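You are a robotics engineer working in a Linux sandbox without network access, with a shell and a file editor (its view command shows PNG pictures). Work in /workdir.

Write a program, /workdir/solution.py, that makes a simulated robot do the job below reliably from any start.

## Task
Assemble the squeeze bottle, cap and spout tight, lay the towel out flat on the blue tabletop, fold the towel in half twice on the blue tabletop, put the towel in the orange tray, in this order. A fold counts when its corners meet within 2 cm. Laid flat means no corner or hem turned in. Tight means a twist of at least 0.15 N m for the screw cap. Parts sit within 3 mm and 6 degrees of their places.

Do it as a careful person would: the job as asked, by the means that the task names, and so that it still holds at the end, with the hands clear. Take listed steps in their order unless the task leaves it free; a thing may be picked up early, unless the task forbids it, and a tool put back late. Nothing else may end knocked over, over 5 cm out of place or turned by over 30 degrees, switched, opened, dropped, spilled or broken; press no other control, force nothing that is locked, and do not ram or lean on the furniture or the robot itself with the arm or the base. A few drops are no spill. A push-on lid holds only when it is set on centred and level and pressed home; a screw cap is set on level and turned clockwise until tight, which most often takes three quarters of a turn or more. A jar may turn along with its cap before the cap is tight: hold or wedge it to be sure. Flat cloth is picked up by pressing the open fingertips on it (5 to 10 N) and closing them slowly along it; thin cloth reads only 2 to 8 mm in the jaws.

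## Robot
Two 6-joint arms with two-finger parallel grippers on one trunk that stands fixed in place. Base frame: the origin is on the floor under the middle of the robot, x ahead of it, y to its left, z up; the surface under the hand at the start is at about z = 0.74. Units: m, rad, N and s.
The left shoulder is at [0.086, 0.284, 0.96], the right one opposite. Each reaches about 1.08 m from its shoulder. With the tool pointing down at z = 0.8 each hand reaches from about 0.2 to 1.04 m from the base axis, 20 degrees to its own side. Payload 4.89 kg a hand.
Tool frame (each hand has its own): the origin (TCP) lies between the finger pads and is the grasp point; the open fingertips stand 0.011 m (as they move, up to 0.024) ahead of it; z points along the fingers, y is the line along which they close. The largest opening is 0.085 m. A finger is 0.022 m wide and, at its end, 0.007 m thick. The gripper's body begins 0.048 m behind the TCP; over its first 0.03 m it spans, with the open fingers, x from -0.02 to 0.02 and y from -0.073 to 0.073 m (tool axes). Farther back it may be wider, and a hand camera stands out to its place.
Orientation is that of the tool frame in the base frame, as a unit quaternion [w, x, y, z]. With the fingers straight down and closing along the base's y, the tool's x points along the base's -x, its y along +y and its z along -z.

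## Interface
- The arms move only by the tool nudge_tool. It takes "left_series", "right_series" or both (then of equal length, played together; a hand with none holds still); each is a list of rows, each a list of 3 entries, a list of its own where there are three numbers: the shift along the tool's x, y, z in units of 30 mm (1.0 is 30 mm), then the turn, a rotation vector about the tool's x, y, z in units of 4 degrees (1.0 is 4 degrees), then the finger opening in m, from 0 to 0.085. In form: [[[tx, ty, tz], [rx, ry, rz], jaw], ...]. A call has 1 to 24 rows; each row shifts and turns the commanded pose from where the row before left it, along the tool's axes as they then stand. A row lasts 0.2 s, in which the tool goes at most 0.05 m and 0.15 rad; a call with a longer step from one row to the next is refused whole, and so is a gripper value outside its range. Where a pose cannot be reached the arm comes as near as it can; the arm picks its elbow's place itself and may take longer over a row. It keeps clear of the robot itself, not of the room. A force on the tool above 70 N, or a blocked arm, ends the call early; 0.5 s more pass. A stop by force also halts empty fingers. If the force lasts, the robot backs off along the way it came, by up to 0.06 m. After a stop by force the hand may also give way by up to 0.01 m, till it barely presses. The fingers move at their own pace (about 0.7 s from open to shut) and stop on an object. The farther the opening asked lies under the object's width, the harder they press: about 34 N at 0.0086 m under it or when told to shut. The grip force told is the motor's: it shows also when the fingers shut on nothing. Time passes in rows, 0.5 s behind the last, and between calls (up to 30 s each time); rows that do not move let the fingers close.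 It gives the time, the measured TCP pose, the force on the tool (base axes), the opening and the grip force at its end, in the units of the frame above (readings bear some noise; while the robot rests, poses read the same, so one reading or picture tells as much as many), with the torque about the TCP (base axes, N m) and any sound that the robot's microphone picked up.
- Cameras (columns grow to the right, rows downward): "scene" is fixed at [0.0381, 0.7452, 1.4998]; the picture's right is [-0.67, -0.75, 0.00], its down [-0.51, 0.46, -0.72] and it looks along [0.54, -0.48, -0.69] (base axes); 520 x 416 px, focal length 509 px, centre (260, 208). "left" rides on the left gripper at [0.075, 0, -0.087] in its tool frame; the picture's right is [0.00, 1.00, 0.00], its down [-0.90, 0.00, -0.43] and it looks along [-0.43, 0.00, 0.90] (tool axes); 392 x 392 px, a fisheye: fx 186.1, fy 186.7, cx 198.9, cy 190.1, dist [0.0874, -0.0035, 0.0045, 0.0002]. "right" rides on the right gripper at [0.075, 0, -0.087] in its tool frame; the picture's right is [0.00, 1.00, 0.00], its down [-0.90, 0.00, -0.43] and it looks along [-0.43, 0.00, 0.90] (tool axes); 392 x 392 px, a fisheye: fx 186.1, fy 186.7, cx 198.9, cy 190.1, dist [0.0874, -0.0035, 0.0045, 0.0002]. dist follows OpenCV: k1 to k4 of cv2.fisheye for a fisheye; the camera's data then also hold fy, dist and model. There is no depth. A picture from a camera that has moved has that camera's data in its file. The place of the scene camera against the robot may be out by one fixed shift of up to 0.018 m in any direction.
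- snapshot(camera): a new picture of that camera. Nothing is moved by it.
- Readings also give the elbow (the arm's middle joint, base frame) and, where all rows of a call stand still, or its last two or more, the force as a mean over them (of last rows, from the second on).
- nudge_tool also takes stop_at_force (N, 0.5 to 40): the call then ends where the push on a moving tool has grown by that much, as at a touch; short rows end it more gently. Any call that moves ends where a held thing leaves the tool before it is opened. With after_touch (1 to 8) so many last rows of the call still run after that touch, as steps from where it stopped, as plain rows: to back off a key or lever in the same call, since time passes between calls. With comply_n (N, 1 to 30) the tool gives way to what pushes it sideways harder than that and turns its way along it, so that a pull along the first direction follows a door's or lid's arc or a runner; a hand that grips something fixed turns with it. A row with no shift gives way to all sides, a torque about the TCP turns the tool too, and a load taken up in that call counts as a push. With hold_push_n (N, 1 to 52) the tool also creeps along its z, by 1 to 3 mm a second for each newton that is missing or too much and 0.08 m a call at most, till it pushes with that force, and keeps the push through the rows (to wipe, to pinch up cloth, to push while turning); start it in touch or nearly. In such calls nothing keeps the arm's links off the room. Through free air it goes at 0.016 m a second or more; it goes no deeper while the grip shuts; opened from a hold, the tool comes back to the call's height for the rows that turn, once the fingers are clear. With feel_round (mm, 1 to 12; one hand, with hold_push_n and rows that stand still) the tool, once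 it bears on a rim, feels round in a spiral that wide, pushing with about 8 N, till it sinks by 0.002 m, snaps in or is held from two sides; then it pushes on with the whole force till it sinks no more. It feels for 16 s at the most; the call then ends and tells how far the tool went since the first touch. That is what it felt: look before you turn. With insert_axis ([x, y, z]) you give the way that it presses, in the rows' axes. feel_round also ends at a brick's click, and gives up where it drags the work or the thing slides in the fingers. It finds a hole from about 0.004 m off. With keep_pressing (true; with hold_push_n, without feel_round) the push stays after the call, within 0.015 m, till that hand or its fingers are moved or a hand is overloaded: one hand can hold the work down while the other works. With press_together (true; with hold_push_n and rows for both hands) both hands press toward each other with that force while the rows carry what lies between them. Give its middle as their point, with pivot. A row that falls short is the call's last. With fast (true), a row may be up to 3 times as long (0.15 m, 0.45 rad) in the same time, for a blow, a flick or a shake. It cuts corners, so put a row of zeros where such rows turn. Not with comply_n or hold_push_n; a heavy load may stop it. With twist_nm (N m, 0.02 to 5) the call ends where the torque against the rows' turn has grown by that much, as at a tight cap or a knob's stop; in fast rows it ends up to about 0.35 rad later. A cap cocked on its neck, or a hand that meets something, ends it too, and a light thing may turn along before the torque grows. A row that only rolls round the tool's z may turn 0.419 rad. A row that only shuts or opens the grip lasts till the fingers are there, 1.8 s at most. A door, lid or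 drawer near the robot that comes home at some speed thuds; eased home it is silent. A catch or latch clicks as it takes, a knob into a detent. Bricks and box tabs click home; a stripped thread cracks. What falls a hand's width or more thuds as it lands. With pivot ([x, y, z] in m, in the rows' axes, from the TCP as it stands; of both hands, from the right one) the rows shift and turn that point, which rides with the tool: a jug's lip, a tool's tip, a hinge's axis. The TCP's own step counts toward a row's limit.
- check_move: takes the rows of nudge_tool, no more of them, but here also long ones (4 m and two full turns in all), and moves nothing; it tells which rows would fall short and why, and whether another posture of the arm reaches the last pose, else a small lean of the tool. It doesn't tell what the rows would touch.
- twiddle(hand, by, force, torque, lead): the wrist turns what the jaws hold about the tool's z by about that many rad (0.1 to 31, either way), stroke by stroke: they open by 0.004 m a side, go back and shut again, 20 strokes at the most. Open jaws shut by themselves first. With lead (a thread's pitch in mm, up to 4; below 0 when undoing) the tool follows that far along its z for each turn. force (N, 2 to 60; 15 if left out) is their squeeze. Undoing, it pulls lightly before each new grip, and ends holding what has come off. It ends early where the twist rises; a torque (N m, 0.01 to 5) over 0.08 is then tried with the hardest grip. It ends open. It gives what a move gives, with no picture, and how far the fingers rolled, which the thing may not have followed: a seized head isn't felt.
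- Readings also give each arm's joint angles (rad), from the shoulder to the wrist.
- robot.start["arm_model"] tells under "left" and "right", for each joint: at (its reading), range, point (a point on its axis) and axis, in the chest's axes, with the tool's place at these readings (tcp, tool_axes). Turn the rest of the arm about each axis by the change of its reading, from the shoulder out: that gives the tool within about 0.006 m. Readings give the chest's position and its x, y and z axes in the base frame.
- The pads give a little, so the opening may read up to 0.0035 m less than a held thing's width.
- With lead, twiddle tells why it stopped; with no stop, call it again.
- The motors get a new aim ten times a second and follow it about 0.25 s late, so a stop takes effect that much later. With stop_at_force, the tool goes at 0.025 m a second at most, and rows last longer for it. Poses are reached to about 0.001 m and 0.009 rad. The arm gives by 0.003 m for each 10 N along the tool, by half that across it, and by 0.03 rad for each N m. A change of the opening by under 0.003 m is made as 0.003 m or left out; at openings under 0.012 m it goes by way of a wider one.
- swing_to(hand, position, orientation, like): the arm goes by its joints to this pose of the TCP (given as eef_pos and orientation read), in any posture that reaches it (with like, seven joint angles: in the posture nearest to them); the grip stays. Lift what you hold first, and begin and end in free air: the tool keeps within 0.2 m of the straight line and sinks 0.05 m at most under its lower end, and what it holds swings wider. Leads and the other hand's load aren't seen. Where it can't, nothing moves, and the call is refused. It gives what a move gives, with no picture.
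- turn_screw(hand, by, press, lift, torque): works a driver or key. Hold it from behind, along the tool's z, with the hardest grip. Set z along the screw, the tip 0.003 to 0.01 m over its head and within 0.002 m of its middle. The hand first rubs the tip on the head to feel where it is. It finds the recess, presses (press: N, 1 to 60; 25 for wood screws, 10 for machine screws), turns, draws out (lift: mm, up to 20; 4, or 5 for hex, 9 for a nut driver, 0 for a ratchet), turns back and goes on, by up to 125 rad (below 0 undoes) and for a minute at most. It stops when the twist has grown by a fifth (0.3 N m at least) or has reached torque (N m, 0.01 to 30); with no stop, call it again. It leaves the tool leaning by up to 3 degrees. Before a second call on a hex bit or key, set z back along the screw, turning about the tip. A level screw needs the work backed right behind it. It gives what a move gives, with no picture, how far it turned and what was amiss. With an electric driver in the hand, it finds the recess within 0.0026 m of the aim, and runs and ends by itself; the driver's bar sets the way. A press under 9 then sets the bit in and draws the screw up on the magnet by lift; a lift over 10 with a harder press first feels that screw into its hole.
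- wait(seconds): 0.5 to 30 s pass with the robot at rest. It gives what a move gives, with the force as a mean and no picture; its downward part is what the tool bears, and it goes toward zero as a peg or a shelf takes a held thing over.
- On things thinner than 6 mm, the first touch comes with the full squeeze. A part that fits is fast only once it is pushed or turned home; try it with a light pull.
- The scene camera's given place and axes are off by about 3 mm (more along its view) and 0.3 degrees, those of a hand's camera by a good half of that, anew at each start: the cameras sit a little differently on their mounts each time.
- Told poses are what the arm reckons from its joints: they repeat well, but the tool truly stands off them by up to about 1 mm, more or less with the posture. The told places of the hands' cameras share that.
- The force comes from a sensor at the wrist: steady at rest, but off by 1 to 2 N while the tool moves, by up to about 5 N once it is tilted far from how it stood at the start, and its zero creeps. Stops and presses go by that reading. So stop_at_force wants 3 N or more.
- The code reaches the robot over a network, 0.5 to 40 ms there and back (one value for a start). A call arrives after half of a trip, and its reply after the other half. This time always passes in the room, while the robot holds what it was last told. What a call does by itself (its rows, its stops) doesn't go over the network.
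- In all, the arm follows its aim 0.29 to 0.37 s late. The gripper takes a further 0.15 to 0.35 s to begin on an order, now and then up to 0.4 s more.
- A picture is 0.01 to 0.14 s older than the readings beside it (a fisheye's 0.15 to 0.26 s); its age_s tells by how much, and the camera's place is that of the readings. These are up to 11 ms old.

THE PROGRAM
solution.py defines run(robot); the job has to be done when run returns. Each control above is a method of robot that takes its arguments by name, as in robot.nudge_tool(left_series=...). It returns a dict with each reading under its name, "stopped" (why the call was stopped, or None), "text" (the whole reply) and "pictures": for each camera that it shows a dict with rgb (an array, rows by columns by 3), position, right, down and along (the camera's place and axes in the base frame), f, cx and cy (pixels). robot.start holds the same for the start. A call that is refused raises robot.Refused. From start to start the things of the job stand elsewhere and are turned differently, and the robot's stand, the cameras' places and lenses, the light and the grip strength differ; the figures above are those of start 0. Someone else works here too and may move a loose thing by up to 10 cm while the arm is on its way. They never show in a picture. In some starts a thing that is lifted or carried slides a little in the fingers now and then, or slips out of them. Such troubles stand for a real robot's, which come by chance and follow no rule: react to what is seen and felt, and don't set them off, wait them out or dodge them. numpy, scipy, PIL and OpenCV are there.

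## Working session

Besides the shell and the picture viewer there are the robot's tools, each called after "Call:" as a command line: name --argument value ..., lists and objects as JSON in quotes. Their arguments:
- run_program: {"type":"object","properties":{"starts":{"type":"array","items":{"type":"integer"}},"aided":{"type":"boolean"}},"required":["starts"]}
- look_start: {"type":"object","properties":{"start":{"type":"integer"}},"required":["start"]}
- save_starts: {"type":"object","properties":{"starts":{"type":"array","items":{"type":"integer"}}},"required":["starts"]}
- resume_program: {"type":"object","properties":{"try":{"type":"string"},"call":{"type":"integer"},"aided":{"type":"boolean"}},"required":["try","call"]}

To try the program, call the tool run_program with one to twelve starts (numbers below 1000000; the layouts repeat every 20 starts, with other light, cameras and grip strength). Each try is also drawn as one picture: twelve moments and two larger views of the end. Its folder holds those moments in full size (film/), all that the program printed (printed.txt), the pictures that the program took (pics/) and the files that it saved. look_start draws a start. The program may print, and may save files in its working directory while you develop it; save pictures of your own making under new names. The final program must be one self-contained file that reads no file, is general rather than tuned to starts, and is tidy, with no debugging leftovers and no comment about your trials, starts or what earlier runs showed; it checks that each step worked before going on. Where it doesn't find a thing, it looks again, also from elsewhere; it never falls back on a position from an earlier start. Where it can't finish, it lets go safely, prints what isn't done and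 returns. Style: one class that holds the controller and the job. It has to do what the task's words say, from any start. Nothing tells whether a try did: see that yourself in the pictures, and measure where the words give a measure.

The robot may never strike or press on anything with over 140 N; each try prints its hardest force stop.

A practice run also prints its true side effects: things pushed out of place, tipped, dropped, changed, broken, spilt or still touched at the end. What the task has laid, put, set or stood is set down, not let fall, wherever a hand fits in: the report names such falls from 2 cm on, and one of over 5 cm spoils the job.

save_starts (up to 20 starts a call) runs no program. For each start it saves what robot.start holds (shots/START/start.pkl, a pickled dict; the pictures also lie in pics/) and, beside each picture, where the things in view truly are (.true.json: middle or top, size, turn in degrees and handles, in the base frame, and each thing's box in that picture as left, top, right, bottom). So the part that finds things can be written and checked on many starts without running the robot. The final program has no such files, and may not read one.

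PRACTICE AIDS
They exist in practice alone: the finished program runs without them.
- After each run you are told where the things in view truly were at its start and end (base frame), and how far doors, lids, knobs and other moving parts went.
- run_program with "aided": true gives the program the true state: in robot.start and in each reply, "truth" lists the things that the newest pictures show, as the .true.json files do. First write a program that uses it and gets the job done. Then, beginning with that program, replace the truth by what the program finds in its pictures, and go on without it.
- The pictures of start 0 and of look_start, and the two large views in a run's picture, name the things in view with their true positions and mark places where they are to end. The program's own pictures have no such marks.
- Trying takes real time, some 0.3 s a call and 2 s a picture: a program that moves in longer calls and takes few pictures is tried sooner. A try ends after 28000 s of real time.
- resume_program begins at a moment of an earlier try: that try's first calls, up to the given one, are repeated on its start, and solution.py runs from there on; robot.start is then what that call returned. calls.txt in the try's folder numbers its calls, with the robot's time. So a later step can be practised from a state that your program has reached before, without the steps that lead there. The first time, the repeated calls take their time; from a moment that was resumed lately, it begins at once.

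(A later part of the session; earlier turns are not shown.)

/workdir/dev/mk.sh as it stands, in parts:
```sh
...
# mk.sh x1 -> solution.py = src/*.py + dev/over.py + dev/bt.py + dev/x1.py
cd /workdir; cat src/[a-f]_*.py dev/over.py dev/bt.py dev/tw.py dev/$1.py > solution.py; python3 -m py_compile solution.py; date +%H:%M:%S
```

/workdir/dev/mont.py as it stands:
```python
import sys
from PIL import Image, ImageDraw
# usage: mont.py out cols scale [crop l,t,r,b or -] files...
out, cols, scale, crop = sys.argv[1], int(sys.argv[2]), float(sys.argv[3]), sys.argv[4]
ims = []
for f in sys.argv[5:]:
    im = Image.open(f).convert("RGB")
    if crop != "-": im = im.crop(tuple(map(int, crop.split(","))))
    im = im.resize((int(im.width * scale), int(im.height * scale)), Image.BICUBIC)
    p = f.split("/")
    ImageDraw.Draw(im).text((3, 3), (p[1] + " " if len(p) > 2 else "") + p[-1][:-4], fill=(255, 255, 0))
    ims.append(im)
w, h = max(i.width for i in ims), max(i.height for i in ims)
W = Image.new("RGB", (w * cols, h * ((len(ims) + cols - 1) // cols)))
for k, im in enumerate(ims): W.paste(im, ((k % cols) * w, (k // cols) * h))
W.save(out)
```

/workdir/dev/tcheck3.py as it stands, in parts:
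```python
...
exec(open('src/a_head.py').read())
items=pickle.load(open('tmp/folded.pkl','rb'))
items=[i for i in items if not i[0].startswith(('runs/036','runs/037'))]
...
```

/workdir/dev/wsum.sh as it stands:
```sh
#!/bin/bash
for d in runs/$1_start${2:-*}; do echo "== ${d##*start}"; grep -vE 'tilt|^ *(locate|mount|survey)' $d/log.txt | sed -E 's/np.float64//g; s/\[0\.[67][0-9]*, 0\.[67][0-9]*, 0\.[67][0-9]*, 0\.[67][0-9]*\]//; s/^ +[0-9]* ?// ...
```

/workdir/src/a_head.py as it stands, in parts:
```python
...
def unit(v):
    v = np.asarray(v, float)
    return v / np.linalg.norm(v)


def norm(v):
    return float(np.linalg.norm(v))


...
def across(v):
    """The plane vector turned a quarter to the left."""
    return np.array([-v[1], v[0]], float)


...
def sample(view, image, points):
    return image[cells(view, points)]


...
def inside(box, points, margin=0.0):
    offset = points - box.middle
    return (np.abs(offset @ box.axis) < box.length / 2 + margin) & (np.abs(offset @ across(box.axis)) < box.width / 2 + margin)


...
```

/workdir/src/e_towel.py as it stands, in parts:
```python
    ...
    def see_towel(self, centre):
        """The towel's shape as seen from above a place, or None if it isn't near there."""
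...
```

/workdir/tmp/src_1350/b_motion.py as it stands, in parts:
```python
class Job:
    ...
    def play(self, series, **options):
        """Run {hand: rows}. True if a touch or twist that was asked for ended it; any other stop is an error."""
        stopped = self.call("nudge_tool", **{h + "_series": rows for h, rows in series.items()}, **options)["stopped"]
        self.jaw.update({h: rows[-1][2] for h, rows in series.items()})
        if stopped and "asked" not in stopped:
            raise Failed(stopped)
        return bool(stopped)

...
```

View /workdir/tmp/bad.png

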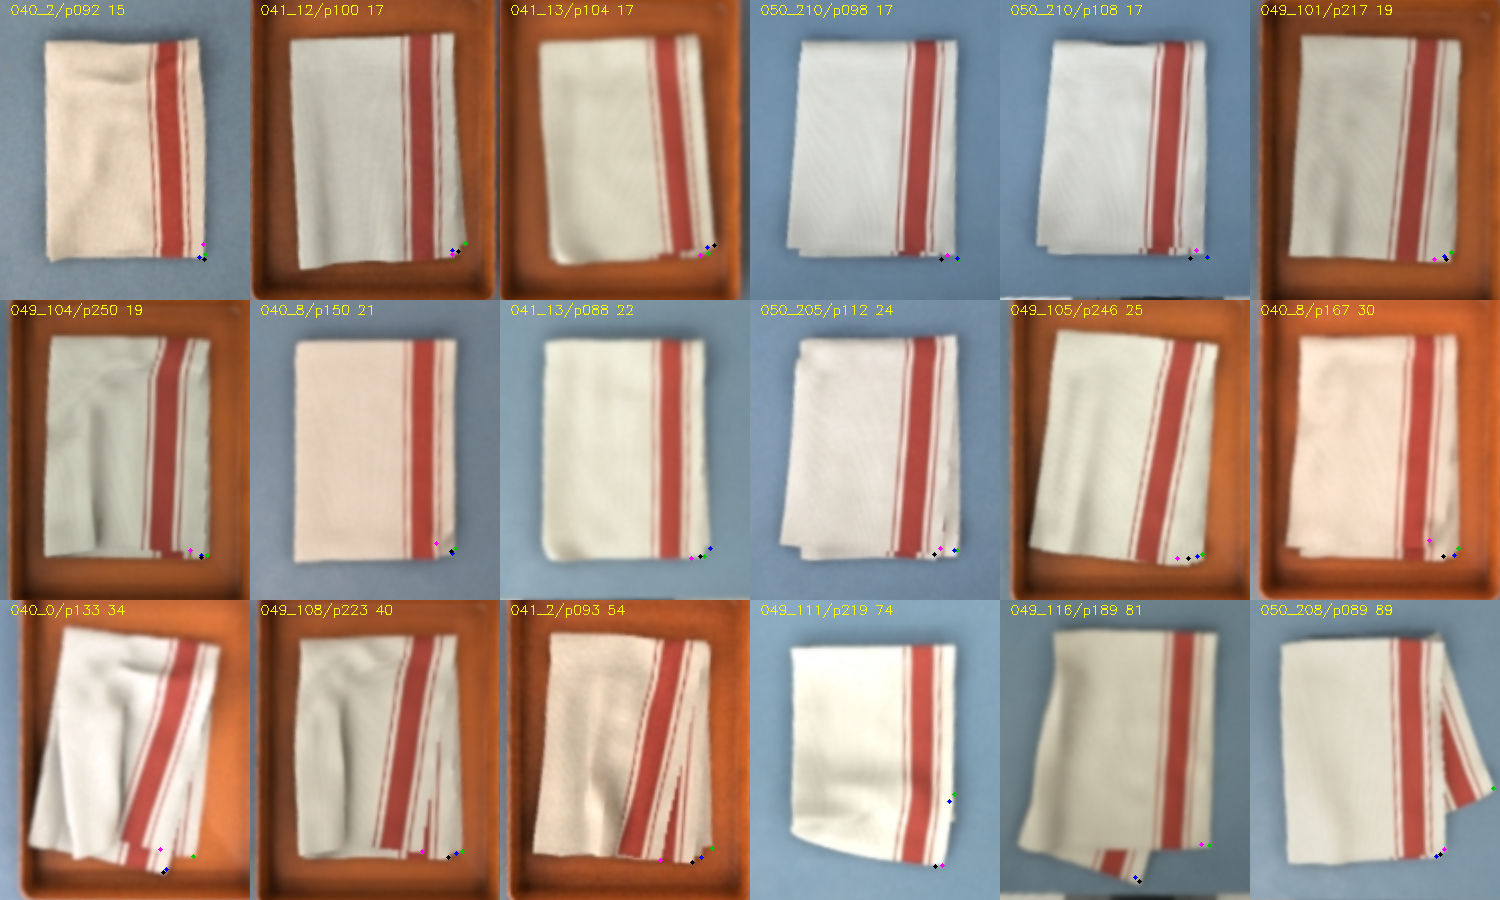

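```bash
cd /workdir; sh dev/wsum.sh 053 "2[23][136]" 130 | head -90
```

```text
== 221
see 2 t 2 0.26 0.809 [93,30] ;-;h-1 F;p[0.0,.81];p[0.0,.81];p[0.0,.81];mishap the towel is not in the fingers
12 t 41 0.29 0.794 [100,53] ;-;h-1 F;p[.84,.45];mishap stopped in row 4 (left hand): the held thing left the tool; the commanded p
28 t 84 0.26 0.805 [83] ;-;h-1 F;p[.6,.51];s0.070
42 t 125 0.59 0.77 ;-;h1 F;p[.63,.12];s0.095;mishap the towel is not in the fingers
57 t 174 0.33 0.791 [97] ;-;h-1 F;p[.81,.21];s0.068
69 t 211 0.57 0.776 ;-;h1 F;p[.24,.24];s0.056
83 t 256 0.78 0.773 ;-;h-1 F;p[.21,.24];slack .95
95 t 292 0.91 0.771 ;-;h1 F;p[.51,.24];s0.014
109 t 338 0.88 0.762 ;EXC <run_path>.Stop: cap ;

== 226
see 2 t 2 0.3 0.804 [81,80] 
4 t 4 0.3 0.804 [81,80] ;-;h-1 F;p[.21,.73];mishap stopped in row 5 (right hand): the held thing left the tool; the commanded pose
20 t 49 0.26 0.801 [58] ;-;h-1 F;p[.32,.35];s0.075
34 t 86 0.59 0.776 ;-;h-1 F;p[.24,0.0];p[.24,.84];mishap stopped in row 4 (right hand): the held thing left the tool; the commande
54 t 144 0.26 0.787 [44] ;-;h1 F;p[.56,.46];s0.050
69 t 193 0.59 0.772 ;-;h-1 F;p[.24,.21];s0.044
83 t 235 0.82 0.769 ;-;h1 F;p[.24,.24];s0.025
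96 t 278 0.93 0.757 ;-;h-1 T;p[.24,.21];slack -.1
111 t 319 0.82 0.756 ;-;slide
122 t 341 0.99 0.755 ;EXC <run_path>.Stop: cap ;

== 231
see 2 t 2 0.23 0.806 [89,81] ;-;h-1 F;mishap stopped in row 13 (right hand): the force on the tool passed its limit at 70 N (the r
10 t 24 0.27 0.785 [83,79] ;-;h-1 F;p[.32,.5];s0.034
23 t 66 0.65 0.784 ;-;h1 F;p[.25,.25];s0.019
38 t 112 0.86 0.772 ;-;h-1 F;p[.4,.25];s0.015
50 t 153 0.91 0.756 ;-;h1 F right;p[.25,.32];s0.065
64 t 201 0.79 0.771 ;-;h-1 F;p[.22,.25];s0.012
78 t 239 0.85 0.768 ;-;h1 F;p[.32,.32];s0.016
90 t 278 0.8 0.769 ;-;h1 F left;p[.29,.29];s0.065
105 t 319 0.75 0.771 ;-;h-1 F;p[.25,.25];s0.013
117 t 354 0.88 0.768 ;EXC <run_path>.Stop: cap ;

== 233
see 2 t 2 0.26 0.8 [93,67] 
4 t 4 0.26 0.8 [93,67] ;-;h-1 F;p[.11,.68];s0.02;mishap stopped in row 7 (left hand): the held thing left the tool; the commanded 
21 t 59 0.25 0.792 [41] ;-;h1 F;p[.73,.68];mishap stopped in row 5 (left hand): the held thing left the tool; the commanded pose i
37 t 104 0.28 0.795 ;-;h1 F;p[.55,.77];s-0.036
51 t 154 0.53 0.78 ;-;h-1 F;p[.24,.35];s0.026
65 t 191 0.67 0.78 ;-;h1 F;p[.24,.2];s0.083
78 t 230 0.68 0.769 ;-;h-1 F;p[.24,.24];slack .87
91 t 270 0.9 0.769 ;-;h1 T;p[.24,.24];slack -.08
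104 t 315 0.8 0.751 ;-;slide
115 t 338 1.0 0.751 ;EXC <run_path>.Stop: cap ;

== 236
see 2 t 2 0.27 0.805 [77,74] ;-;h-1 F;p[.08,.61];p[.42,.61];s0.061
15 t 54 0.76 0.775 ;-;h1 F;p[.61,.34];s0.040
29 t 100 0.89 0.762 ;-;h-1 F;p[.23,.19];s0.017
41 t 141 0.9 0.768 ;-;h1 F left;p[.23,.23];s0.055
54 t 183 0.78 0.775 ;-;h-1 F;p[.23,.19];s-0.033
66 t 217 0.54 0.775 ;-;h1 F;p[.27,.34];s0.044
80 t 259 0.83 0.766 ;-;h1 F;mishap stopped in row 12 (left hand): the held thing left the tool; the commanded pose is now the meas
87 t 283 0.84 0.761 ;-;h1 F;p[.23,.23];s0.015
102 t 332 0.9 0.769 ;EXC <run_path>.Stop: cap ;
```

```bash
cd /workdir; python3 dev/mont.py tmp/m.png 9 0.38 40,0,580,410 $(for s in 231 236 221 226 233; do ls runs/053_start$s/m*.png | head -9; done)
```

```text
(no output)
```

View /workdir/tmp/m.png

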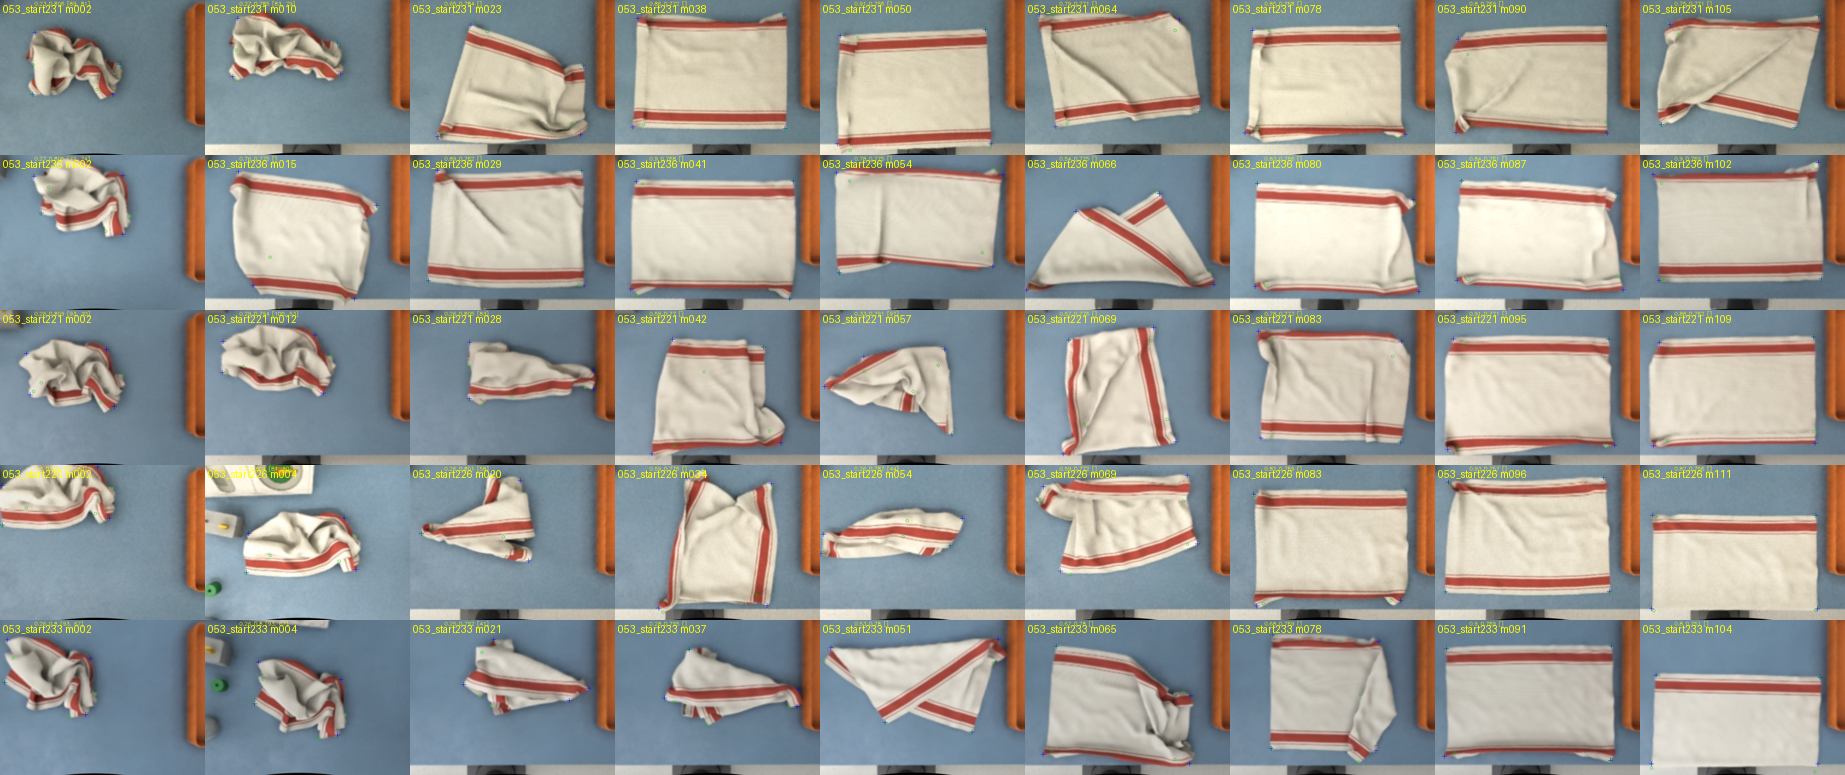

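```bash
cd /workdir; for s in 221 226 233 236; do echo == $s; grep -n -B2 -A2 "left the tool" runs/053_start$s/trace.txt | sed -E 's/ T\[[^]]*\]//g; s/nudge_tool //; s/; the commanded.*//' | cut -c1-230; done | head -70; grep -c "left the tool" runs/049*/trace.txt runs/050*/trace.txt runs/053*/trace.txt | tr '\n' ' ' | sed 's/runs\///g; s/\/trace.txt//g'
```

```text
== 221
14-16 t=50.6 {'stop_at_force': 5} | l [0.6161, 0.0533, 0.7688] F[-0.6, 1.2, 0.6] w0.0351 | r [0.6058, -0.1048, 0.7693] F[-1.2, -0.5, 4.2] w0.0348 []
15-17 t=60.1 {'hold_push_n': 3} | l [0.6164, 0.0525, 0.7677] F[-0.5, 0.6, 3.0] w0.0084 | r [0.6054, -0.1046, 0.7699] F[-0.8, 0.3, 3.2] w0.0045 []
16:18 t=61.5 {} | l [0.6153, 0.0482, 0.8446] F[0.3, 0.7, -0.7] w0.0000 | r [0.6054, -0.1084, 0.8474] F[-1.7, 0.3, 0.2] w0.0027 ['stopped in row 4 (left hand): the held thing left the tool
17-19 t=63.2 {} | l [0.6154, 0.0482, 0.8446] F[0.4, 0.6, -1.0] w0.0504 []
18-20 t=64.5 {} | l [0.615, 0.0483, 0.9095] F[0.3, 0.5, -0.6] w0.0504 []
== 226
6-8 t=13.9 {'stop_at_force': 5} | l [0.6488, 0.0961, 0.7686] F[0.1, -0.4, 0.3] w0.0353 | r [0.6623, -0.1454, 0.7706] F[-0.5, -0.1, 2.5] w0.0357 ["stopped in row 5 (right hand): the force on the tool changed by as much as was asked
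7-9 t=24.0 {'hold_push_n': 3} | l [0.649, 0.0962, 0.7663] F[0.4, 0.1, 2.9] w0.0021 | r [0.6622, -0.1453, 0.7739] F[0.2, 0.4, 3.0] w0.0073 []
8:10 t=25.6 {} | l [0.6275, 0.0747, 0.8717] F[-0.2, -0.3, -0.1] w0.0021 | r [0.638, -0.1651, 0.8775] F[0.4, 0.5, -0.7] w0.0000 ['stopped in row 5 (right hand): the held thing left the tool
9-11 t=27.4 {} | r [0.6383, -0.165, 0.8775] F[0.4, 0.1, -0.2] w0.0497 []
10-12 t=28.4 {} | r [0.6385, -0.1651, 0.9095] F[0.1, -0.4, -0.3] w0.0497 []
--
37-41 t=104.0 {'hold_push_n': 3} | l [0.4114, -0.2424, 0.7673] F[-0.1, -0.1, 2.8] w0.0024 | r [0.6584, -0.2474, 0.7664] F[0.0, -0.8, 2.8] w0.0000 []
38-42 t=115.9 {'hold_push_n': 7} | r [0.6587, -0.2469, 0.767] F[0.0, 1.2, 7.2] w0.0084 []
39:43 t=117.2 {} | l [0.4299, -0.2109, 0.8477] F[0.0, -0.4, 0.4] w0.0024 | r [0.6454, -0.2454, 0.8457] F[0.6, 0.0, -0.6] w0.0000 ['stopped in row 4 (right hand): the held thing left the tool
40-44 t=118.8 {} | r [0.6452, -0.2451, 0.8459] F[0.8, 0.1, -0.3] w0.0500 []
41-45 t=120.1 {} | r [0.645, -0.2453, 0.91] F[-0.4, -0.4, 0.1] w0.0500 []
== 233
8-10 t=31.4 {'stop_at_force': 3} | l [0.6106, 0.0875, 1.0639] F[0.2, 0.2, -0.4] w0.0009 | r [0.6106, -0.212, 1.0645] F[-0.1, 0.3, 0.4] w0.0020 []
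9-11 t=33.8 {'stop_at_force': 3} | l [0.6097, 0.1074, 1.0644] F[-0.6, -1.3, 0.2] w0.0009 | r [0.6097, -0.2336, 1.063] F[0.1, 1.9, 0.1] w0.0020 ["stopped in row 9 (left hand): the force on the tool changed by as much as was asked
10:12 t=35.7 {} | l [0.7396, 0.1064, 1.0589] F[-1.1, -0.2, -0.2] w0.0000 | r [0.7397, -0.231, 1.059] F[-0.4, -0.1, 0.1] w0.0020 ['stopped in row 7 (left hand): the held thing left the tool
11-13 t=37.4 {} | l [0.7396, 0.1063, 1.0586] F[-0.9, 0.1, 0.2] w0.0499 []
12-14 t=41.7 {} | l [0.3997, 0.5201, 1.0406] F[-0.2, -0.2, -0.7] w0.0851 | r [0.7393, -0.2313, 1.0694] F[-0.3, 0.1, -0.6] w0.0020 []
--
22-25 t=68.5 {'stop_at_force': 5} | l [0.6435, -0.0033, 0.7682] F[-0.8, 0.6, 1.0] w0.0348 | r [0.6145, -0.2421, 0.7682] F[0.2, 0.3, 1.3] w0.0352 []
23-26 t=77.7 {'hold_push_n': 3} | l [0.6428, -0.0033, 0.7683] F[-1.0, 0.4, 3.5] w0.0073 | r [0.615, -0.2413, 0.7687] F[-0.1, -0.1, 3.3] w0.0068 []
24:27 t=79.2 {} | l [0.634, 0.0121, 0.8862] F[0.2, 0.5, 0.4] w0.0000 | r [0.6136, -0.2242, 0.8871] F[0.6, 0.0, -0.5] w0.0035 ['stopped in row 5 (left hand): the held thing left the tool
25-28 t=81.1 {} | l [0.6341, 0.0124, 0.8869] F[0.2, 0.4, -0.3] w0.0504 []
26-29 t=82.0 {} | l [0.6342, 0.0123, 0.9098] F[-0.5, 0.6, -1.0] w0.0504 []
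== 236
74-81 t=264.1 {} | l [0.5895, 0.1797, 0.7892] F[0.6, -1.3, -0.2] w0.0357 | r [0.5527, -0.1713, 0.7882] F[0.2, 0.2, 0.3] w0.0350 []
75-82 t=265.8 {'stop_at_force': 5} | l [0.5885, 0.1813, 0.7685] F[1.1, -0.8, -0.2] w0.0357 | r [0.5547, -0.1715, 0.7686] F[0.0, 0.5, 0.1] w0.0350 []
76:83 t=275.3 {'hold_push_n': 3} | l [0.588, 0.1808, 0.7662] F[0.6, -0.5, 0.6] w0.0046 | r [0.5546, -0.1708, 0.7672] F[-0.2, 0.3, 1.3] w0.0091 ['stopped in row 12 (left hand): the held thing left the tool
77-84 t=277.2 {} | l [0.588, 0.1809, 0.7663] F[0.6, -0.6, -0.3] w0.0502 | r [0.5547, -0.1708, 0.767] F[0.0, -0.6, 0.3] w0.0498 []
78-85 t=278.9 {} | l [0.5878, 0.1809, 0.9087] F[0.1, 0.0, -1.1] w0.0502 | r [0.5545, -0.1707, 0.9102] F[0.0, 0.1, -0.6] w0.0498 []
049_start101:0 049_start102:0 049_start104:0 049_start105:0 049_start107:0 049_start108:0 049_start110:1 049_start111:0 049_start113:2 049_start114:0 049_start116:0 049_start119:0 050_start200:0 050_start201:0 050_start202:0 050_start203:0 050_start204:0 050_start205:0 050_start206:0 050_start207:0 050_start208:1 050_start209:0 050_start210:0 050_start211:0 053_start220:0 053_start221:1 053_start222:1 053_start226:2 053_start228:0 053_start231:0 053_start232:1 053_start233:2 053_start236:1 053_start238:1 053_start240:2 053_start242:1 
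```

```bash
cd /workdir; cat dev/w1.py | sed -n 1,126p
```

```text
class Stop(Exception):
    pass


class W1(Tw):
    cap = 330

    def find_towel(self, expected):
        t = super().find_towel(expected)
        if self.now["time"] - self.robot.start["time"] > self.cap: raise Stop("cap")
        return t

    def track(self, tag, hands=HANDS, cam="right"):
        pic = self.call("snapshot", camera=cam)["pictures"][cam]
        cv2.imwrite("h%03d%s.png" % (self.calls, tag), pic["rgb"][..., ::-1])
        tips = np.mean([self.pos(h) + TIPS * self.axes(h)[:, 2] for h in hands], axis=0)
        log("  track", tag, self.calls, ((np.array(self.truth["towel"]["own_corners"]) - tips) * 1000).round().astype(int).tolist())

    def iron(self, towel):
        c = towel.corners
        along = unit(c[1, 1] - c[1, -1])
        middle = (c[1, 1] + c[1, -1]) / 2 + 0.012 * across(along)
        for k, half in enumerate((0.175, 0.145, 0.115, 0.085, 0.059)):
            station = self.pair(middle, along, half, 0.0)
            if k == 0:
                self.move({h: (at(p, max(self.pos(h)[2], TABLE + 0.1)), r, 0.0) for h, (p, r) in station.items()})
            else:
                self.move({h: (self.pos(h) + 0.02 * UP,) for h in HANDS}, within=1)
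            self.move({h: (p + 0.022 * UP, r) for h, (p, r) in station.items()}, {h: (p + 0.006 * UP, r) for h, (p, r) in station.items()})
            self.play({h: [[[0, 0, 0], [0, 0, 0], 0.0]] * 5 for h in HANDS}, hold_push_n=10)
        self.move({h: (self.pos(h) + 0.06 * UP,) for h in HANDS}, step=0.02)

    def fold_across(self, towel):
        self.cap = 1e9
        if self.variant % 2:
            self.iron(towel)
            towel = self.find_towel(towel.middle)
        half, length = 0.059, TOWEL_LONG / 2 - 0.02
        for sense in (1, -1):
            middle = np.mean(list(towel.corners.values()), axis=0) + 0.005 * towel.far + sense * 0.003 * towel.left
            angle = np.pi / 2 - sense * (np.pi / 2 - max(0.02, np.arctan2(sense * towel.far[1], towel.far[0])))
            lines = [np.array([np.cos(a), np.sin(a)]) for a in np.linspace(angle, np.pi / 2, 7)]
            approach = [self.pair(middle, LEFT, 0.2, 0.15), self.pair(middle, lines[0], 0.1, 0.12)]
            grip = self.pair(middle, lines[0], half, 0.0)
            turn = [self.pair(p, line, half, length + 0.04) for p, line in zip(np.linspace(middle, self.in_lane(0.04), 7), lines)]
            if self.can_reach(*approach, grip, *turn):
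                break
        self.note("sense", sense)
        self.move(*approach)
        self.pinch(grip, 0.048, 9, least=0.003)
        self.move(turn[0], step=0.015, turn=0.08)
        self.track("lift")
        self.move(*turn[1:], step=0.015, turn=0.08)
        self.track("turned")
        path = [(-0.07, length + 0.04, 0), (-0.07, 0.10, 0.15), (-0.02, 0.05, 0.45), (0.04, 0.035, 0.5), (0.15, 0.03, 0.55), (0.245, 0.016, 0.62)]
        st = [self.pair(self.in_lane(d), LEFT, half, h, p) for d, h, p in path]
        log("  reach", self.can_reach(*st))
        self.move(st[0], step=0.025, rest=4)
        self.track("front")
        self.track("front", cam="left")
        self.track("front", cam="scene")
        self.move(st[1], step=0.014)
        self.track("low")
        self.move(*st[2:4], step=0.014)
        self.track("edge")
        self.move(*st[4:], step=0.014)
        self.let_go(HANDS, (1, 0), 0.03)
        self.cap = self.now["time"] + 20

    def put_in_tray(self, towel):
        hand, tray, c = "right", self.places["tray"], towel.corners
        inward = across(unit(c[1, 1] - c[1, -1]))
        spot = (c[1, 1] + c[1, -1]) / 2 + 0.028 * inward
        self.scoop(hand, spot, inward)
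        axes = down(heading(across(-tray.axis)))
        edge = min(-0.18, (self.edge - tray.middle[0]) / tray.axis[0])
        path = [(edge - 0.07, 0.25, 0), (edge - 0.07, 0.08, 0.3), (edge + 0.02, 0.045, 0.2), (-0.175, 0.085, 0.1), (-0.13, 0.085, 0),
                (-0.07, 0.05, 0), (0.06, 0.04, 0), (0.083, 0.018, 0)]
        poses = [(at(tray.middle + along * tray.axis, TABLE + height), leaned(axes, -tray.axis, pitch)) for along, height, pitch in path]
        stations = [{hand: (tips - TIPS * r[:, 2], r)} for tips, r in poses]
        self.move({hand: (at(spot + 0.10 * inward, TABLE + TIPS + 0.185),)}, step=0.018)
        self.track("raised", [hand])
        self.move({hand: (at(spot + 0.12 * inward, TABLE + TIPS + 0.25),)}, step=0.018)
        self.track("hung", [hand])
        self.move(stations[0], step=0.018, rest=3)
        self.track("front", [hand])
        self.track("front", [hand], "scene")
        self.move(*stations[1:3], step=0.012)
        self.track("edge", [hand])
        self.move(*stations[3:6], step=0.012)
        self.track("rim", [hand])
        self.move(*stations[6:], step=0.012)
        self.let_go([hand], tray.axis, 0.04)
        self.cap = 1e9
        for push in (2, 4):
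            self.find_towel(tray.middle)
            own = np.array(self.truth["towel"]["own_corners"])
            top = own[own[:, 1].argmax()]
            way = own[own[:, 1].argmin()][:2] - top[:2]
            if way[1] > -0.012:
                break
            self.stroke(top[:2] + [0.025, 0.03], [0, way[1] + 0.003], push)
        else:
            self.find_towel(tray.middle)
        raise Stop("done")

    def stroke(self, spot, way, push):
        hand = "right"
        self.press({hand: (at(spot, TABLE + 0.008 + TIPS), down())}, 0.0)
        self.stand(hand, [0.0] * 4, hold_push_n=push)
        log("  stroke", push, way[1], self.pos(hand), self.force(hand))
        count = int(np.ceil(norm(way) / 0.003))
        self.play({hand: [[(self.axes(hand).T @ at(way, 0) / count / 0.03).tolist(), [0, 0, 0], 0.0]] * count}, hold_push_n=push)
        self.shift(hand, 0.06 * UP, step=0.02)


def run(robot):
    import os
    j = W1(robot); j.setup()
    j.variant = int(os.getcwd().split("start")[-1])
    def f():
        j.do_towel()
        log("END", j.now["time"])
    guarded(j, f)
```

```bash
cd /workdir; diff tmp/src_1350/e_towel.py src/e_towel.py | head -80; for r in 041 049 050 053; do echo; echo run $r; cat runs/${r}_start*/log.txt | grep -A1 " hang " | grep pinched | sed -E 's/.*\[(.*)\]/\1/' | tr ',' '\n' | awk '{b=int($1*1000+0.5); h[b]++} END {for(i=0;i<14;i++) printf "%d:%d ", i,h[i]}'; done; echo; grep -h "left the tool" -B1 runs/053_start{222,232,238,240,242}/log.txt | cut -c1-90
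```

```text
115,116c115,123
<         self.move(*[{h: (start[h] + at(outward, 0) * w / 2, None, w) for h in hands} for w in (0.014, 0.024, 0.034, opening)], rest=3)
<         self.move({h: (self.pos(h) + 0.08 * UP,) for h in hands}, step=0.02)
---
>         self.move(*[{h: (start[h] + at(outward, 0) * w / 2, None, w) for h in hands} for w in (0.014, 0.024, 0.034, opening)], rest=3, within=1)
>         self.move({h: (self.pos(h) + 0.08 * UP,) for h in hands}, step=0.02, within=1)
> 
>     def part_hands(self):
>         """Draw hands that are close together apart, as far as they come."""
>         way = (self.pos("left") - self.pos("right"))[:2]
>         if norm(way) < 0.2:
>             step = at(0.02 * unit(unit(way) + LEFT), 0.01)
>             self.play({h: self.rows(h, [(self.pos(h) + k * step * [SIDE[h], SIDE[h], 1], self.axes(h), self.jaw[h]) for k in (1, 2, 3)]) for h in HANDS})
131a139,140
>         if not holding:
>             self.part_hands()
155c164
<         pieces = [p for p in stripe_pieces(towel) if min(p.right[0], p.left[0]) > self.edge + 0.03 and self.misses < 2]
---
>         pieces = stripe_pieces(towel, self.edge) if self.misses < 2 else []
157c166
<         if whole or (pieces and self.slack < -0.015):
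---
>         if whole or (pieces and (pieces[0].steep or self.slack < -0.015)):
263,282c272,280
<         half, length = 0.059, TOWEL_LONG / 2 - 0.02
<         for sense in (1, -1):
<             middle = np.mean(list(towel.corners.values()), axis=0) + 0.005 * towel.far + sense * 0.003 * towel.left
<             angle = np.pi / 2 - sense * (np.pi / 2 - max(0.02, np.arctan2(sense * towel.far[1], towel.far[0])))
<             lines = [np.array([np.cos(a), np.sin(a)]) for a in np.linspace(angle, np.pi / 2, 7)]
<             approach = [self.pair(middle, LEFT, 0.2, 0.15), self.pair(middle, lines[0], 0.1, 0.12)]
<             grip = self.pair(middle, lines[0], half, 0.0)
<             turn = [self.pair(p, line, half, length + 0.04) for p, line in zip(np.linspace(middle, self.in_lane(0.04), 7), lines)]
<             if self.can_reach(*approach, grip, *turn):
<                 break
<         self.note("sense", sense)
<         self.move(*approach)
<         try:
<             self.pinch(grip, 0.048, 9, least=0.003)
<         except Failed:
<             self.let_go(HANDS, (0, 0))
<             self.move(*approach[::-1])
<             raise
<         self.move(*turn, step=0.015, turn=0.08)
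<         self.lay(half, [(-0.07, 0, length + 0.04, 0), (-0.07, 0, 0.10, 0), (0.03, 0, 0.09, 0.1), (0.15, 0, 0.045, 0.5), (0.245, 0, 0.016, 0.62)])
---
>         half, length, sense = 0.059, TOWEL_LONG / 2 - 0.022, 1 if self.lane() < 0.01 else -1
>         middle = np.mean(list(towel.corners.values()), axis=0) + 0.004 * towel.far + sense * 0.003 * towel.left
>         angle = np.pi / 2 - sense * (np.pi / 2 - max(0.02, np.arctan2(sense * towel.far[1], towel.far[0])))
>         lines = [toward(a) for a in np.linspace(angle, np.pi / 2, 7)]
>         self.move(self.pair(middle, LEFT, 0.2, 0.15), self.pair(middle, lines[0], 0.1, 0.12))
>         self.pinch(self.pair(middle, lines[0], half, 0.0), 0.06, 13, least=0.003)
>         self.move(*[self.pair(p, line, half, length + 0.04) for p, line in zip(np.linspace(middle, self.in_lane(0.04), 7), lines)], step=0.015, turn=0.08)
>         self.lay(half, [(-0.07, 0, length + 0.04, 0), (-0.07, 0, 0.10, 0.15), (-0.02, 0, 0.05, 0.45), (0.04, 0, 0.035, 0.5), (0.15, 0, 0.03, 0.55), (0.24, 0, 0.016, 0.62)])
>         self.move(self.pair(self.in_lane(0.2), LEFT, 0.12, 0.15))

run 041
0:1 1:1 2:27 3:14 4:11 5:5 6:1 7:3 8:0 9:2 10:1 11:0 12:0 13:0 
run 049
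0:5 1:0 2:61 3:10 4:5 5:5 6:4 7:1 8:0 9:1 10:0 11:0 12:0 13:0 
run 050
0:16 1:0 2:55 3:17 4:7 5:4 6:1 7:4 8:1 9:0 10:0 11:0 12:1 13:0 
run 053
0:5 1:4 2:86 3:35 4:9 5:6 6:7 7:6 8:4 9:0 10:0 11:0 12:0 13:0 
TEST 0.048 16 0.13 w 0.0088 0.0044 take 39 41 75 83 z [0.743, 0.741, 0.741, 0.741]
test failed stopped in row 3 (right hand): the held thing left the tool; the commanded pos
--
TEST 0.06 16 0.0 w 0.0066 0.0032 take 38 34 60 46 z [0.742, 0.741, 0.741, 0.741]
test failed stopped in row 3 (right hand): the held thing left the tool; the commanded pos
--
TEST 0.06 16 -0.065 w 0.0105 0.0099 take 44 36 58 43 z [0.745, 0.744, 0.741, 0.741]
test failed stopped in row 3 (right hand): the held thing left the tool; the commanded pos
--
TEST 0.06 16 0.13 w 0.0049 0.0049 take 54 57 70 78 z [0.742, 0.741, 0.741, 0.741]
test failed stopped in row 3 (right hand): the held thing left the tool; the commanded pos
--
TEST 0.048 16 -0.13 w 0.0112 0.0108 take 15 15 55 23 z [0.743, 0.741, 0.741, 0.742]
test failed stopped in row 3 (right hand): the held thing left the tool; the commanded pos
--
TEST 0.048 16 0.0 w 0.0037 0.0037 take -2 -1 9 9 z [0.749, 0.744, 0.741, 0.741]
test failed stopped in row 3 (right hand): the held thing left the tool; the commanded pos
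```

```bash
cd /workdir; cat > dev/tcheck4.py <<'EOF'
import glob, pickle, sys, re, os
exec(''.join(open(f).read() for f in sorted(glob.glob('src/[a-f]_*.py'))))
items=pickle.load(open('tmp/folded.pkl','rb'))
items.sort(key=lambda i:i[1])
class J(Job):
    def __init__(s,d):
        s.d=d; s.edge=d['edge']; s.places={}
        t=d['truth']['tray']; y=np.radians(t['yaw'])
        s.places['tray']=SimpleNamespace(middle=np.array(t['centre'][:2]),axis=np.array([1.,0]),length=.3,width=.225,height=.035)
    def look_down(s,c): return s.d['pic']
for f,g,z,c in items:
    d=pickle.load(open(f,'rb')); j=J(d)
    t=j.see_towel(c[:2]+[.1,0])
    side=np.sign((t.view.xy[t.stripes].mean(0)-t.middle)@t.left)
    a,b=t.corners[-1,side],t.corners[1,side]
    along=unit(b-a); out=-side*across(along)*-1
    steps,offs=np.arange(0.012,norm(b-a)-0.012,0.004),np.arange(-0.09,0.05,0.001)
    pts=a+steps[:,None,None]*along+offs[None,:,None]*out
    hem,st=(np.where(sample(t.view,im,pts),offs,np.nan) for im in (t.mask,t.stripes))
    inner=np.fmax.reduce(hem,1)-np.fmin.reduce(st,1); outer=np.fmax.reduce(hem,1)-np.fmax.reduce(st,1)
    own=np.array(d['truth']['towel']['own_corners'])
    tray=bool(inside(j.places['tray'],t.middle[None])[0])
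    print('%-13s %s gap %2d dx %2d dy %2d dz %2d | depth %3d br %3d nearw %3d fill %.3f blunt %2d inner %2.0f..%2.0f outer %2.0f..%2.0f'%(f[5:-4].replace('_start','_'),'T' if tray else ' ',g,*(np.ptp(own,axis=0)*1000),t.depth*1000,t.breadth*1000,1000*norm(t.corners[-1,1]-t.corners[-1,-1]),t.fill,t.blunt*1000,inner.min()*1000,inner.max()*1000,outer.min()*1000,outer.max()*1000))
EOF
python3 dev/tcheck4.py 2>&1 | tail -60
```

```text
Traceback (most recent call last):
  File "/workdir/dev/tcheck4.py", line 12, in <module>
    d=pickle.load(open(f,'rb')); j=J(d)
                                   ~^^^
  File "/workdir/dev/tcheck4.py", line 9, in __init__
    s.places['tray']=SimpleNamespace(middle=np.array(t['centre'][:2]),axis=np.array([1.,0]),length=.3,width=.225,height=.035)
                                                     ~^^^^^^^^^^
KeyError: 'centre'
```

```bash
cd /workdir; sed -i "s/t\['centre'\]\[:2\]/t.get('centre',t.get('top'))[:2]/" dev/tcheck4.py; python3 dev/tcheck4.py 2>&1 | tail -60
```

```text
049_107/p194    gap  6 dx  2 dy  6 dz  5 | depth 233 br 167 nearw 159 fill 0.965 blunt 11 inner 42..44 outer 23..24
040_2/p079      gap  7 dx  4 dy  5 dz  5 | depth 227 br 165 nearw 158 fill 0.970 blunt  9 inner 42..45 outer 22..25
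041_2/p076      gap  7 dx  2 dy  5 dz  5 | depth 227 br 164 nearw 157 fill 0.973 blunt 10 inner 42..44 outer 22..24
049_105/p230    gap  7 dx  3 dy  5 dz  6 | depth 232 br 166 nearw 161 fill 0.975 blunt  8 inner 42..44 outer 23..25
049_108/p204    gap  7 dx  4 dy  4 dz  5 | depth 231 br 164 nearw 159 fill 0.974 blunt 10 inner 43..44 outer 23..25
049_119/p222    gap  7 dx  6 dy  3 dz  6 | depth 227 br 164 nearw 160 fill 0.987 blunt  6 inner 41..43 outer 21..23
050_200/p114  T gap  7 dx  5 dy  6 dz  4 | depth 229 br 170 nearw 162 fill 0.971 blunt 10 inner 42..46 outer 23..27
050_201/p148    gap  7 dx  4 dy  3 dz  5 | depth 231 br 167 nearw 159 fill 0.966 blunt  9 inner 42..44 outer 23..24
050_209/p105    gap  7 dx  5 dy  5 dz  4 | depth 229 br 166 nearw 160 fill 0.980 blunt  6 inner 42..44 outer 22..24
051_116/p030    gap  7 dx  7 dy  4 dz  6 | depth 232 br 166 nearw 160 fill 0.978 blunt  8 inner 42..44 outer 24..26
041_12/p084     gap  8 dx  2 dy  7 dz  5 | depth 231 br 165 nearw 160 fill 0.974 blunt  8 inner 43..44 outer 22..24
049_101/p199    gap  8 dx  5 dy  7 dz  5 | depth 229 br 163 nearw 158 fill 0.973 blunt  9 inner 41..43 outer 21..23
050_202/p101    gap  8 dx  5 dy  5 dz  3 | depth 228 br 167 nearw 156 fill 0.962 blunt 10 inner 41..43 outer 22..24
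040_0/p118      gap  9 dx  3 dy  8 dz  6 | depth 231 br 163 nearw 159 fill 0.971 blunt 11 inner 41..44 outer 23..25
049_107/p212  T gap  9 dx  5 dy  7 dz  4 | depth 231 br 165 nearw 161 fill 0.995 blunt  8 inner 43..45 outer 23..25
049_119/p240  T gap  9 dx  5 dy  5 dz  6 | depth 226 br 165 nearw 158 fill 0.986 blunt  6 inner 41..47 outer 22..28
049_102/p197    gap 10 dx  6 dy  7 dz  5 | depth 230 br 169 nearw 160 fill 0.969 blunt 10 inner 42..47 outer 23..28
049_102/p213  T gap 10 dx  3 dy  9 dz  5 | depth 225 br 168 nearw 162 fill 0.979 blunt 10 inner 42..48 outer 23..29
050_209/p127  T gap 10 dx  6 dy  7 dz  4 | depth 226 br 167 nearw 159 fill 0.982 blunt  7 inner 42..48 outer 21..27
050_200/p092    gap 11 dx  7 dy  6 dz  3 | depth 229 br 167 nearw 159 fill 0.976 blunt  8 inner 41..45 outer 23..26
037_6/p096    T gap 12 dx  9 dy  9 dz  4 | depth 230 br 167 nearw 156 fill 0.980 blunt  8 inner 42..46 outer 25..28
049_104/p232    gap 12 dx  6 dy 10 dz  3 | depth 231 br 167 nearw 159 fill 0.964 blunt 12 inner 42..47 outer 22..27
050_201/p170  T gap 12 dx  7 dy  9 dz  5 | depth 227 br 167 nearw 159 fill 0.986 blunt  7 inner 43..47 outer 23..27
050_202/p123  T gap 14 dx 12 dy  5 dz  5 | depth 223 br 162 nearw 155 fill 0.988 blunt  7 inner 42..44 outer 22..24
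040_2/p092      gap 15 dx 15 dy  5 dz  5 | depth 225 br 162 nearw 154 fill 0.970 blunt  8 inner 41..48 outer 21..28
041_12/p100   T gap 17 dx 11 dy 13 dz  4 | depth 231 br 169 nearw 160 fill 0.966 blunt 13 inner 42..53 outer 22..33
041_13/p104   T gap 17 dx 10 dy 14 dz  5 | depth 225 br 166 nearw 159 fill 0.981 blunt  9 inner 41..44 outer 22..26
050_210/p098    gap 17 dx  4 dy 17 dz  4 | depth 222 br 170 nearw 166 fill 0.949 blunt 15 inner 42..51 outer 22..31
050_210/p108    gap 17 dx  8 dy 17 dz  5 | depth 219 br 171 nearw 166 fill 0.945 blunt 16 inner 41..52 outer 22..33
037_6/p081      gap 18 dx 15 dy 10 dz  5 | depth 231 br 167 nearw 153 fill 0.972 blunt  8 inner 42..44 outer 24..26
037_13/p174   T gap 19 dx 10 dy 16 dz 14 | depth 226 br 163 nearw 157 fill 0.995 blunt  5 inner 43..48 outer 24..29
049_101/p217  T gap 19 dx  6 dy 17 dz  5 | depth 224 br 166 nearw 159 fill 0.977 blunt  6 inner 43..56 outer 24..37
049_104/p250  T gap 19 dx  7 dy 17 dz  7 | depth 222 br 165 nearw 160 fill 0.992 blunt  9 inner 44..58 outer 26..38
036_2/p002      gap 20 dx 19 dy  4 dz  2 | depth 230 br 164 nearw 157 fill 0.976 blunt  8 inner 42..45 outer 22..25
036_2/p033    T gap 20 dx 14 dy 14 dz  3 | depth 226 br 168 nearw 158 fill 0.974 blunt  8 inner 42..53 outer 22..32
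040_8/p150      gap 21 dx  9 dy 18 dz  6 | depth 228 br 165 nearw 158 fill 0.971 blunt 11 inner 42..44 outer 23..25
041_13/p088     gap 22 dx 10 dy 18 dz  3 | depth 227 br 170 nearw 154 fill 0.960 blunt 10 inner 42..49 outer 24..31
050_205/p112    gap 24 dx  6 dy 23 dz  9 | depth 228 br 182 nearw 177 fill 0.928 blunt 22 inner 43..60 outer 23..40
049_105/p246  T gap 25 dx  4 dy 25 dz  2 | depth 227 br 174 nearw 169 fill 0.964 blunt  9 inner 44..66 outer 25..46
037_13/p159     gap 28 dx 23 dy 23 dz  2 | depth 231 br 164 nearw 155 fill 0.967 blunt  9 inner 41..43 outer 22..25
037_8/p094      gap 30 dx 26 dy 17 dz  3 | depth 227 br 169 nearw 149 fill 0.936 blunt 17 inner 32..44 outer 20..25
040_8/p167    T gap 30 dx 16 dy 29 dz  7 | depth 225 br 170 nearw 165 fill 0.959 blunt 14 inner 41..54 outer 23..35
040_0/p133    T gap 34 dx 23 dy 32 dz  5 | depth 245 br 168 nearw 151 fill 0.912 blunt 32 inner 41..75 outer 23..55
037_8/p080      gap 38 dx 30 dy 23 dz  6 | depth 235 br 175 nearw 149 fill 0.933 blunt 23 inner nan..nan outer nan..nan
037_5/p160      gap 40 dx 36 dy 18 dz  7 | depth 237 br 169 nearw 149 fill 0.925 blunt 21 inner 33..48 outer 20..29
049_108/p223  T gap 40 dx  6 dy 40 dz  5 | depth 224 br 167 nearw 159 fill 0.970 blunt  9 inner 43..78 outer 24..59
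037_5/p146      gap 48 dx 35 dy 30 dz 11 | depth 246 br 189 nearw 156 fill 0.873 blunt 33 inner 42..70 outer 22..50
041_2/p093    T gap 54 dx 14 dy 51 dz  6 | depth 226 br 178 nearw 162 fill 0.931 blunt 15 inner 47..89 outer 28..65
049_111/p219    gap 74 dx 71 dy 19 dz  2 | depth 225 br 166 nearw 153 fill 0.937 blunt 31 inner 41..46 outer 22..27
037_5/p263      gap 78 dx 38 dy 66 dz 10 | depth 246 br 202 nearw 199 fill 0.832 blunt 38 inner 36..42 outer 19..23
049_116/p189    gap 81 dx 36 dy 74 dz  4 | depth 260 br 194 nearw 190 fill 0.827 blunt 42 inner 42..48 outer 24..31
050_208/p089    gap 89 dx 68 dy 57 dz  2 | depth 230 br 211 nearw 153 fill 0.850 blunt 55 inner 41..88 outer  7..50
```

```bash
cd /workdir; for s in 200 201 202 209; do echo == $s; grep -A12 scooped runs/050_start$s/log.txt | grep -E "track|see" | tail -8 | cut -c1-150; done; ls runs/050_start200/h*; python3 dev/mont.py tmp/m.png 6 0.75 - $(for s in 200 201 202; do ls runs/050_start$s/h*.png | tail -6; done)
```

```text
== 200
  track raised 98 [[-37, -80, -184], [-39, -77, -183], [-47, -74, -184], [-40, -78, -181]]
  track hung 100 [[-3, -71, -205], [-4, -69, -202], [-23, -62, -207], [-24, -63, -198]]
  track front 103 [[3, -66, -206], [2, -65, -204], [-14, -58, -210], [-16, -59, -201]]
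  track front 104 [[3, -66, -206], [1, -65, -203], [-14, -58, -210], [-17, -59, -201]]
  track edge 106 [[-24, -71, -200], [-24, -67, -197], [-33, -65, -202], [-34, -67, -192]]
  track rim 108 [[-160, -79, -49], [-160, -75, -47], [-165, -73, -47], [-160, -75, -46]]
see 114 t 288 0.26 0.757 [4, 7, 6, 7, 4, 4] [[1, -4, -2], [2, -1, 0], [-3, 2, 0], [0, 2, 2]]
== 201
  track raised 154 [[-49, -77, -184], [-52, -75, -184], [-53, -74, -182], [-54, -74, -181]]
  track hung 156 [[17, -75, -201], [14, -68, -207], [3, -64, -205], [-4, -64, -202]]
  track front 159 [[11, -76, -199], [9, -68, -206], [-4, -65, -204], [-7, -65, -202]]
  track front 160 [[11, -76, -199], [8, -68, -206], [-4, -65, -204], [-7, -65, -202]]
  track edge 162 [[-16, -73, -194], [-20, -67, -200], [-33, -63, -198], [-35, -66, -195]]
  track rim 164 [[-171, -80, -49], [-174, -77, -48], [-174, -74, -45], [-176, -73, -44]]
see 170 t 438 0.25 0.759 [4, 9, 5, 12, 8, 3] [[4, -5, -3], [1, -2, -2], [-1, 2, 1], [-3, 4, 2]]
== 202
  track raised 107 [[-42, -74, -185], [-41, -73, -183], [-43, -75, -182], [-28, -75, -179]]
  track hung 109 [[33, -48, -212], [29, -49, -210], [6, -57, -211], [2, -54, -192]]
  track front 112 [[34, -52, -210], [29, -53, -209], [6, -61, -209], [2, -58, -192]]
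  track front 113 [[34, -52, -210], [29, -53, -209], [6, -61, -209], [2, -58, -192]]
  track edge 115 [[-19, -73, -202], [-20, -75, -200], [-31, -67, -202], [-32, -63, -185]]
  track rim 117 [[-182, -87, -49], [-180, -88, -48], [-182, -82, -46], [-168, -83, -44]]
see 123 t 327 0.26 0.764 [2, 6, 4, 14, 12, 12] [[-3, -3, -3], [-2, -2, -1], [-3, 3, 0], [9, 2, 2]]
== 209
  track raised 111 [[-46, -77, -184], [-48, -74, -184], [-53, -78, -184], [-52, -78, -182]]
  track hung 113 [[4, -72, -202], [-3, -69, -203], [-15, -69, -206], [-17, -66, -203]]
  track front 116 [[12, -71, -201], [7, -67, -203], [-5, -66, -207], [-7, -65, -204]]
  track front 117 [[12, -72, -201], [7, -67, -203], [-6, -66, -207], [-7, -65, -204]]
  track edge 119 [[-19, -76, -196], [-20, -70, -198], [-28, -68, -202], [-29, -69, -197]]
  track rim 121 [[-171, -80, -49], [-172, -75, -48], [-176, -74, -47], [-176, -73, -45]]
see 127 t 335 0.28 0.759 [4, 9, 6, 10, 7, 2] [[3, -4, -2], [3, 0, 0], [-3, 2, 0], [-3, 3, 2]]
runs/050_start200/h075lift.png
runs/050_start200/h077turned.png
runs/050_start200/h080front.png
runs/050_start200/h081front.png
runs/050_start200/h082front.png
runs/050_start200/h084low.png
runs/050_start200/h086edge.png
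runs/050_start200/h098raised.png
runs/050_start200/h100hung.png
runs/050_start200/h103front.png
runs/050_start200/h104front.png
runs/050_start200/h106edge.png
runs/050_start200/h108rim.png
```

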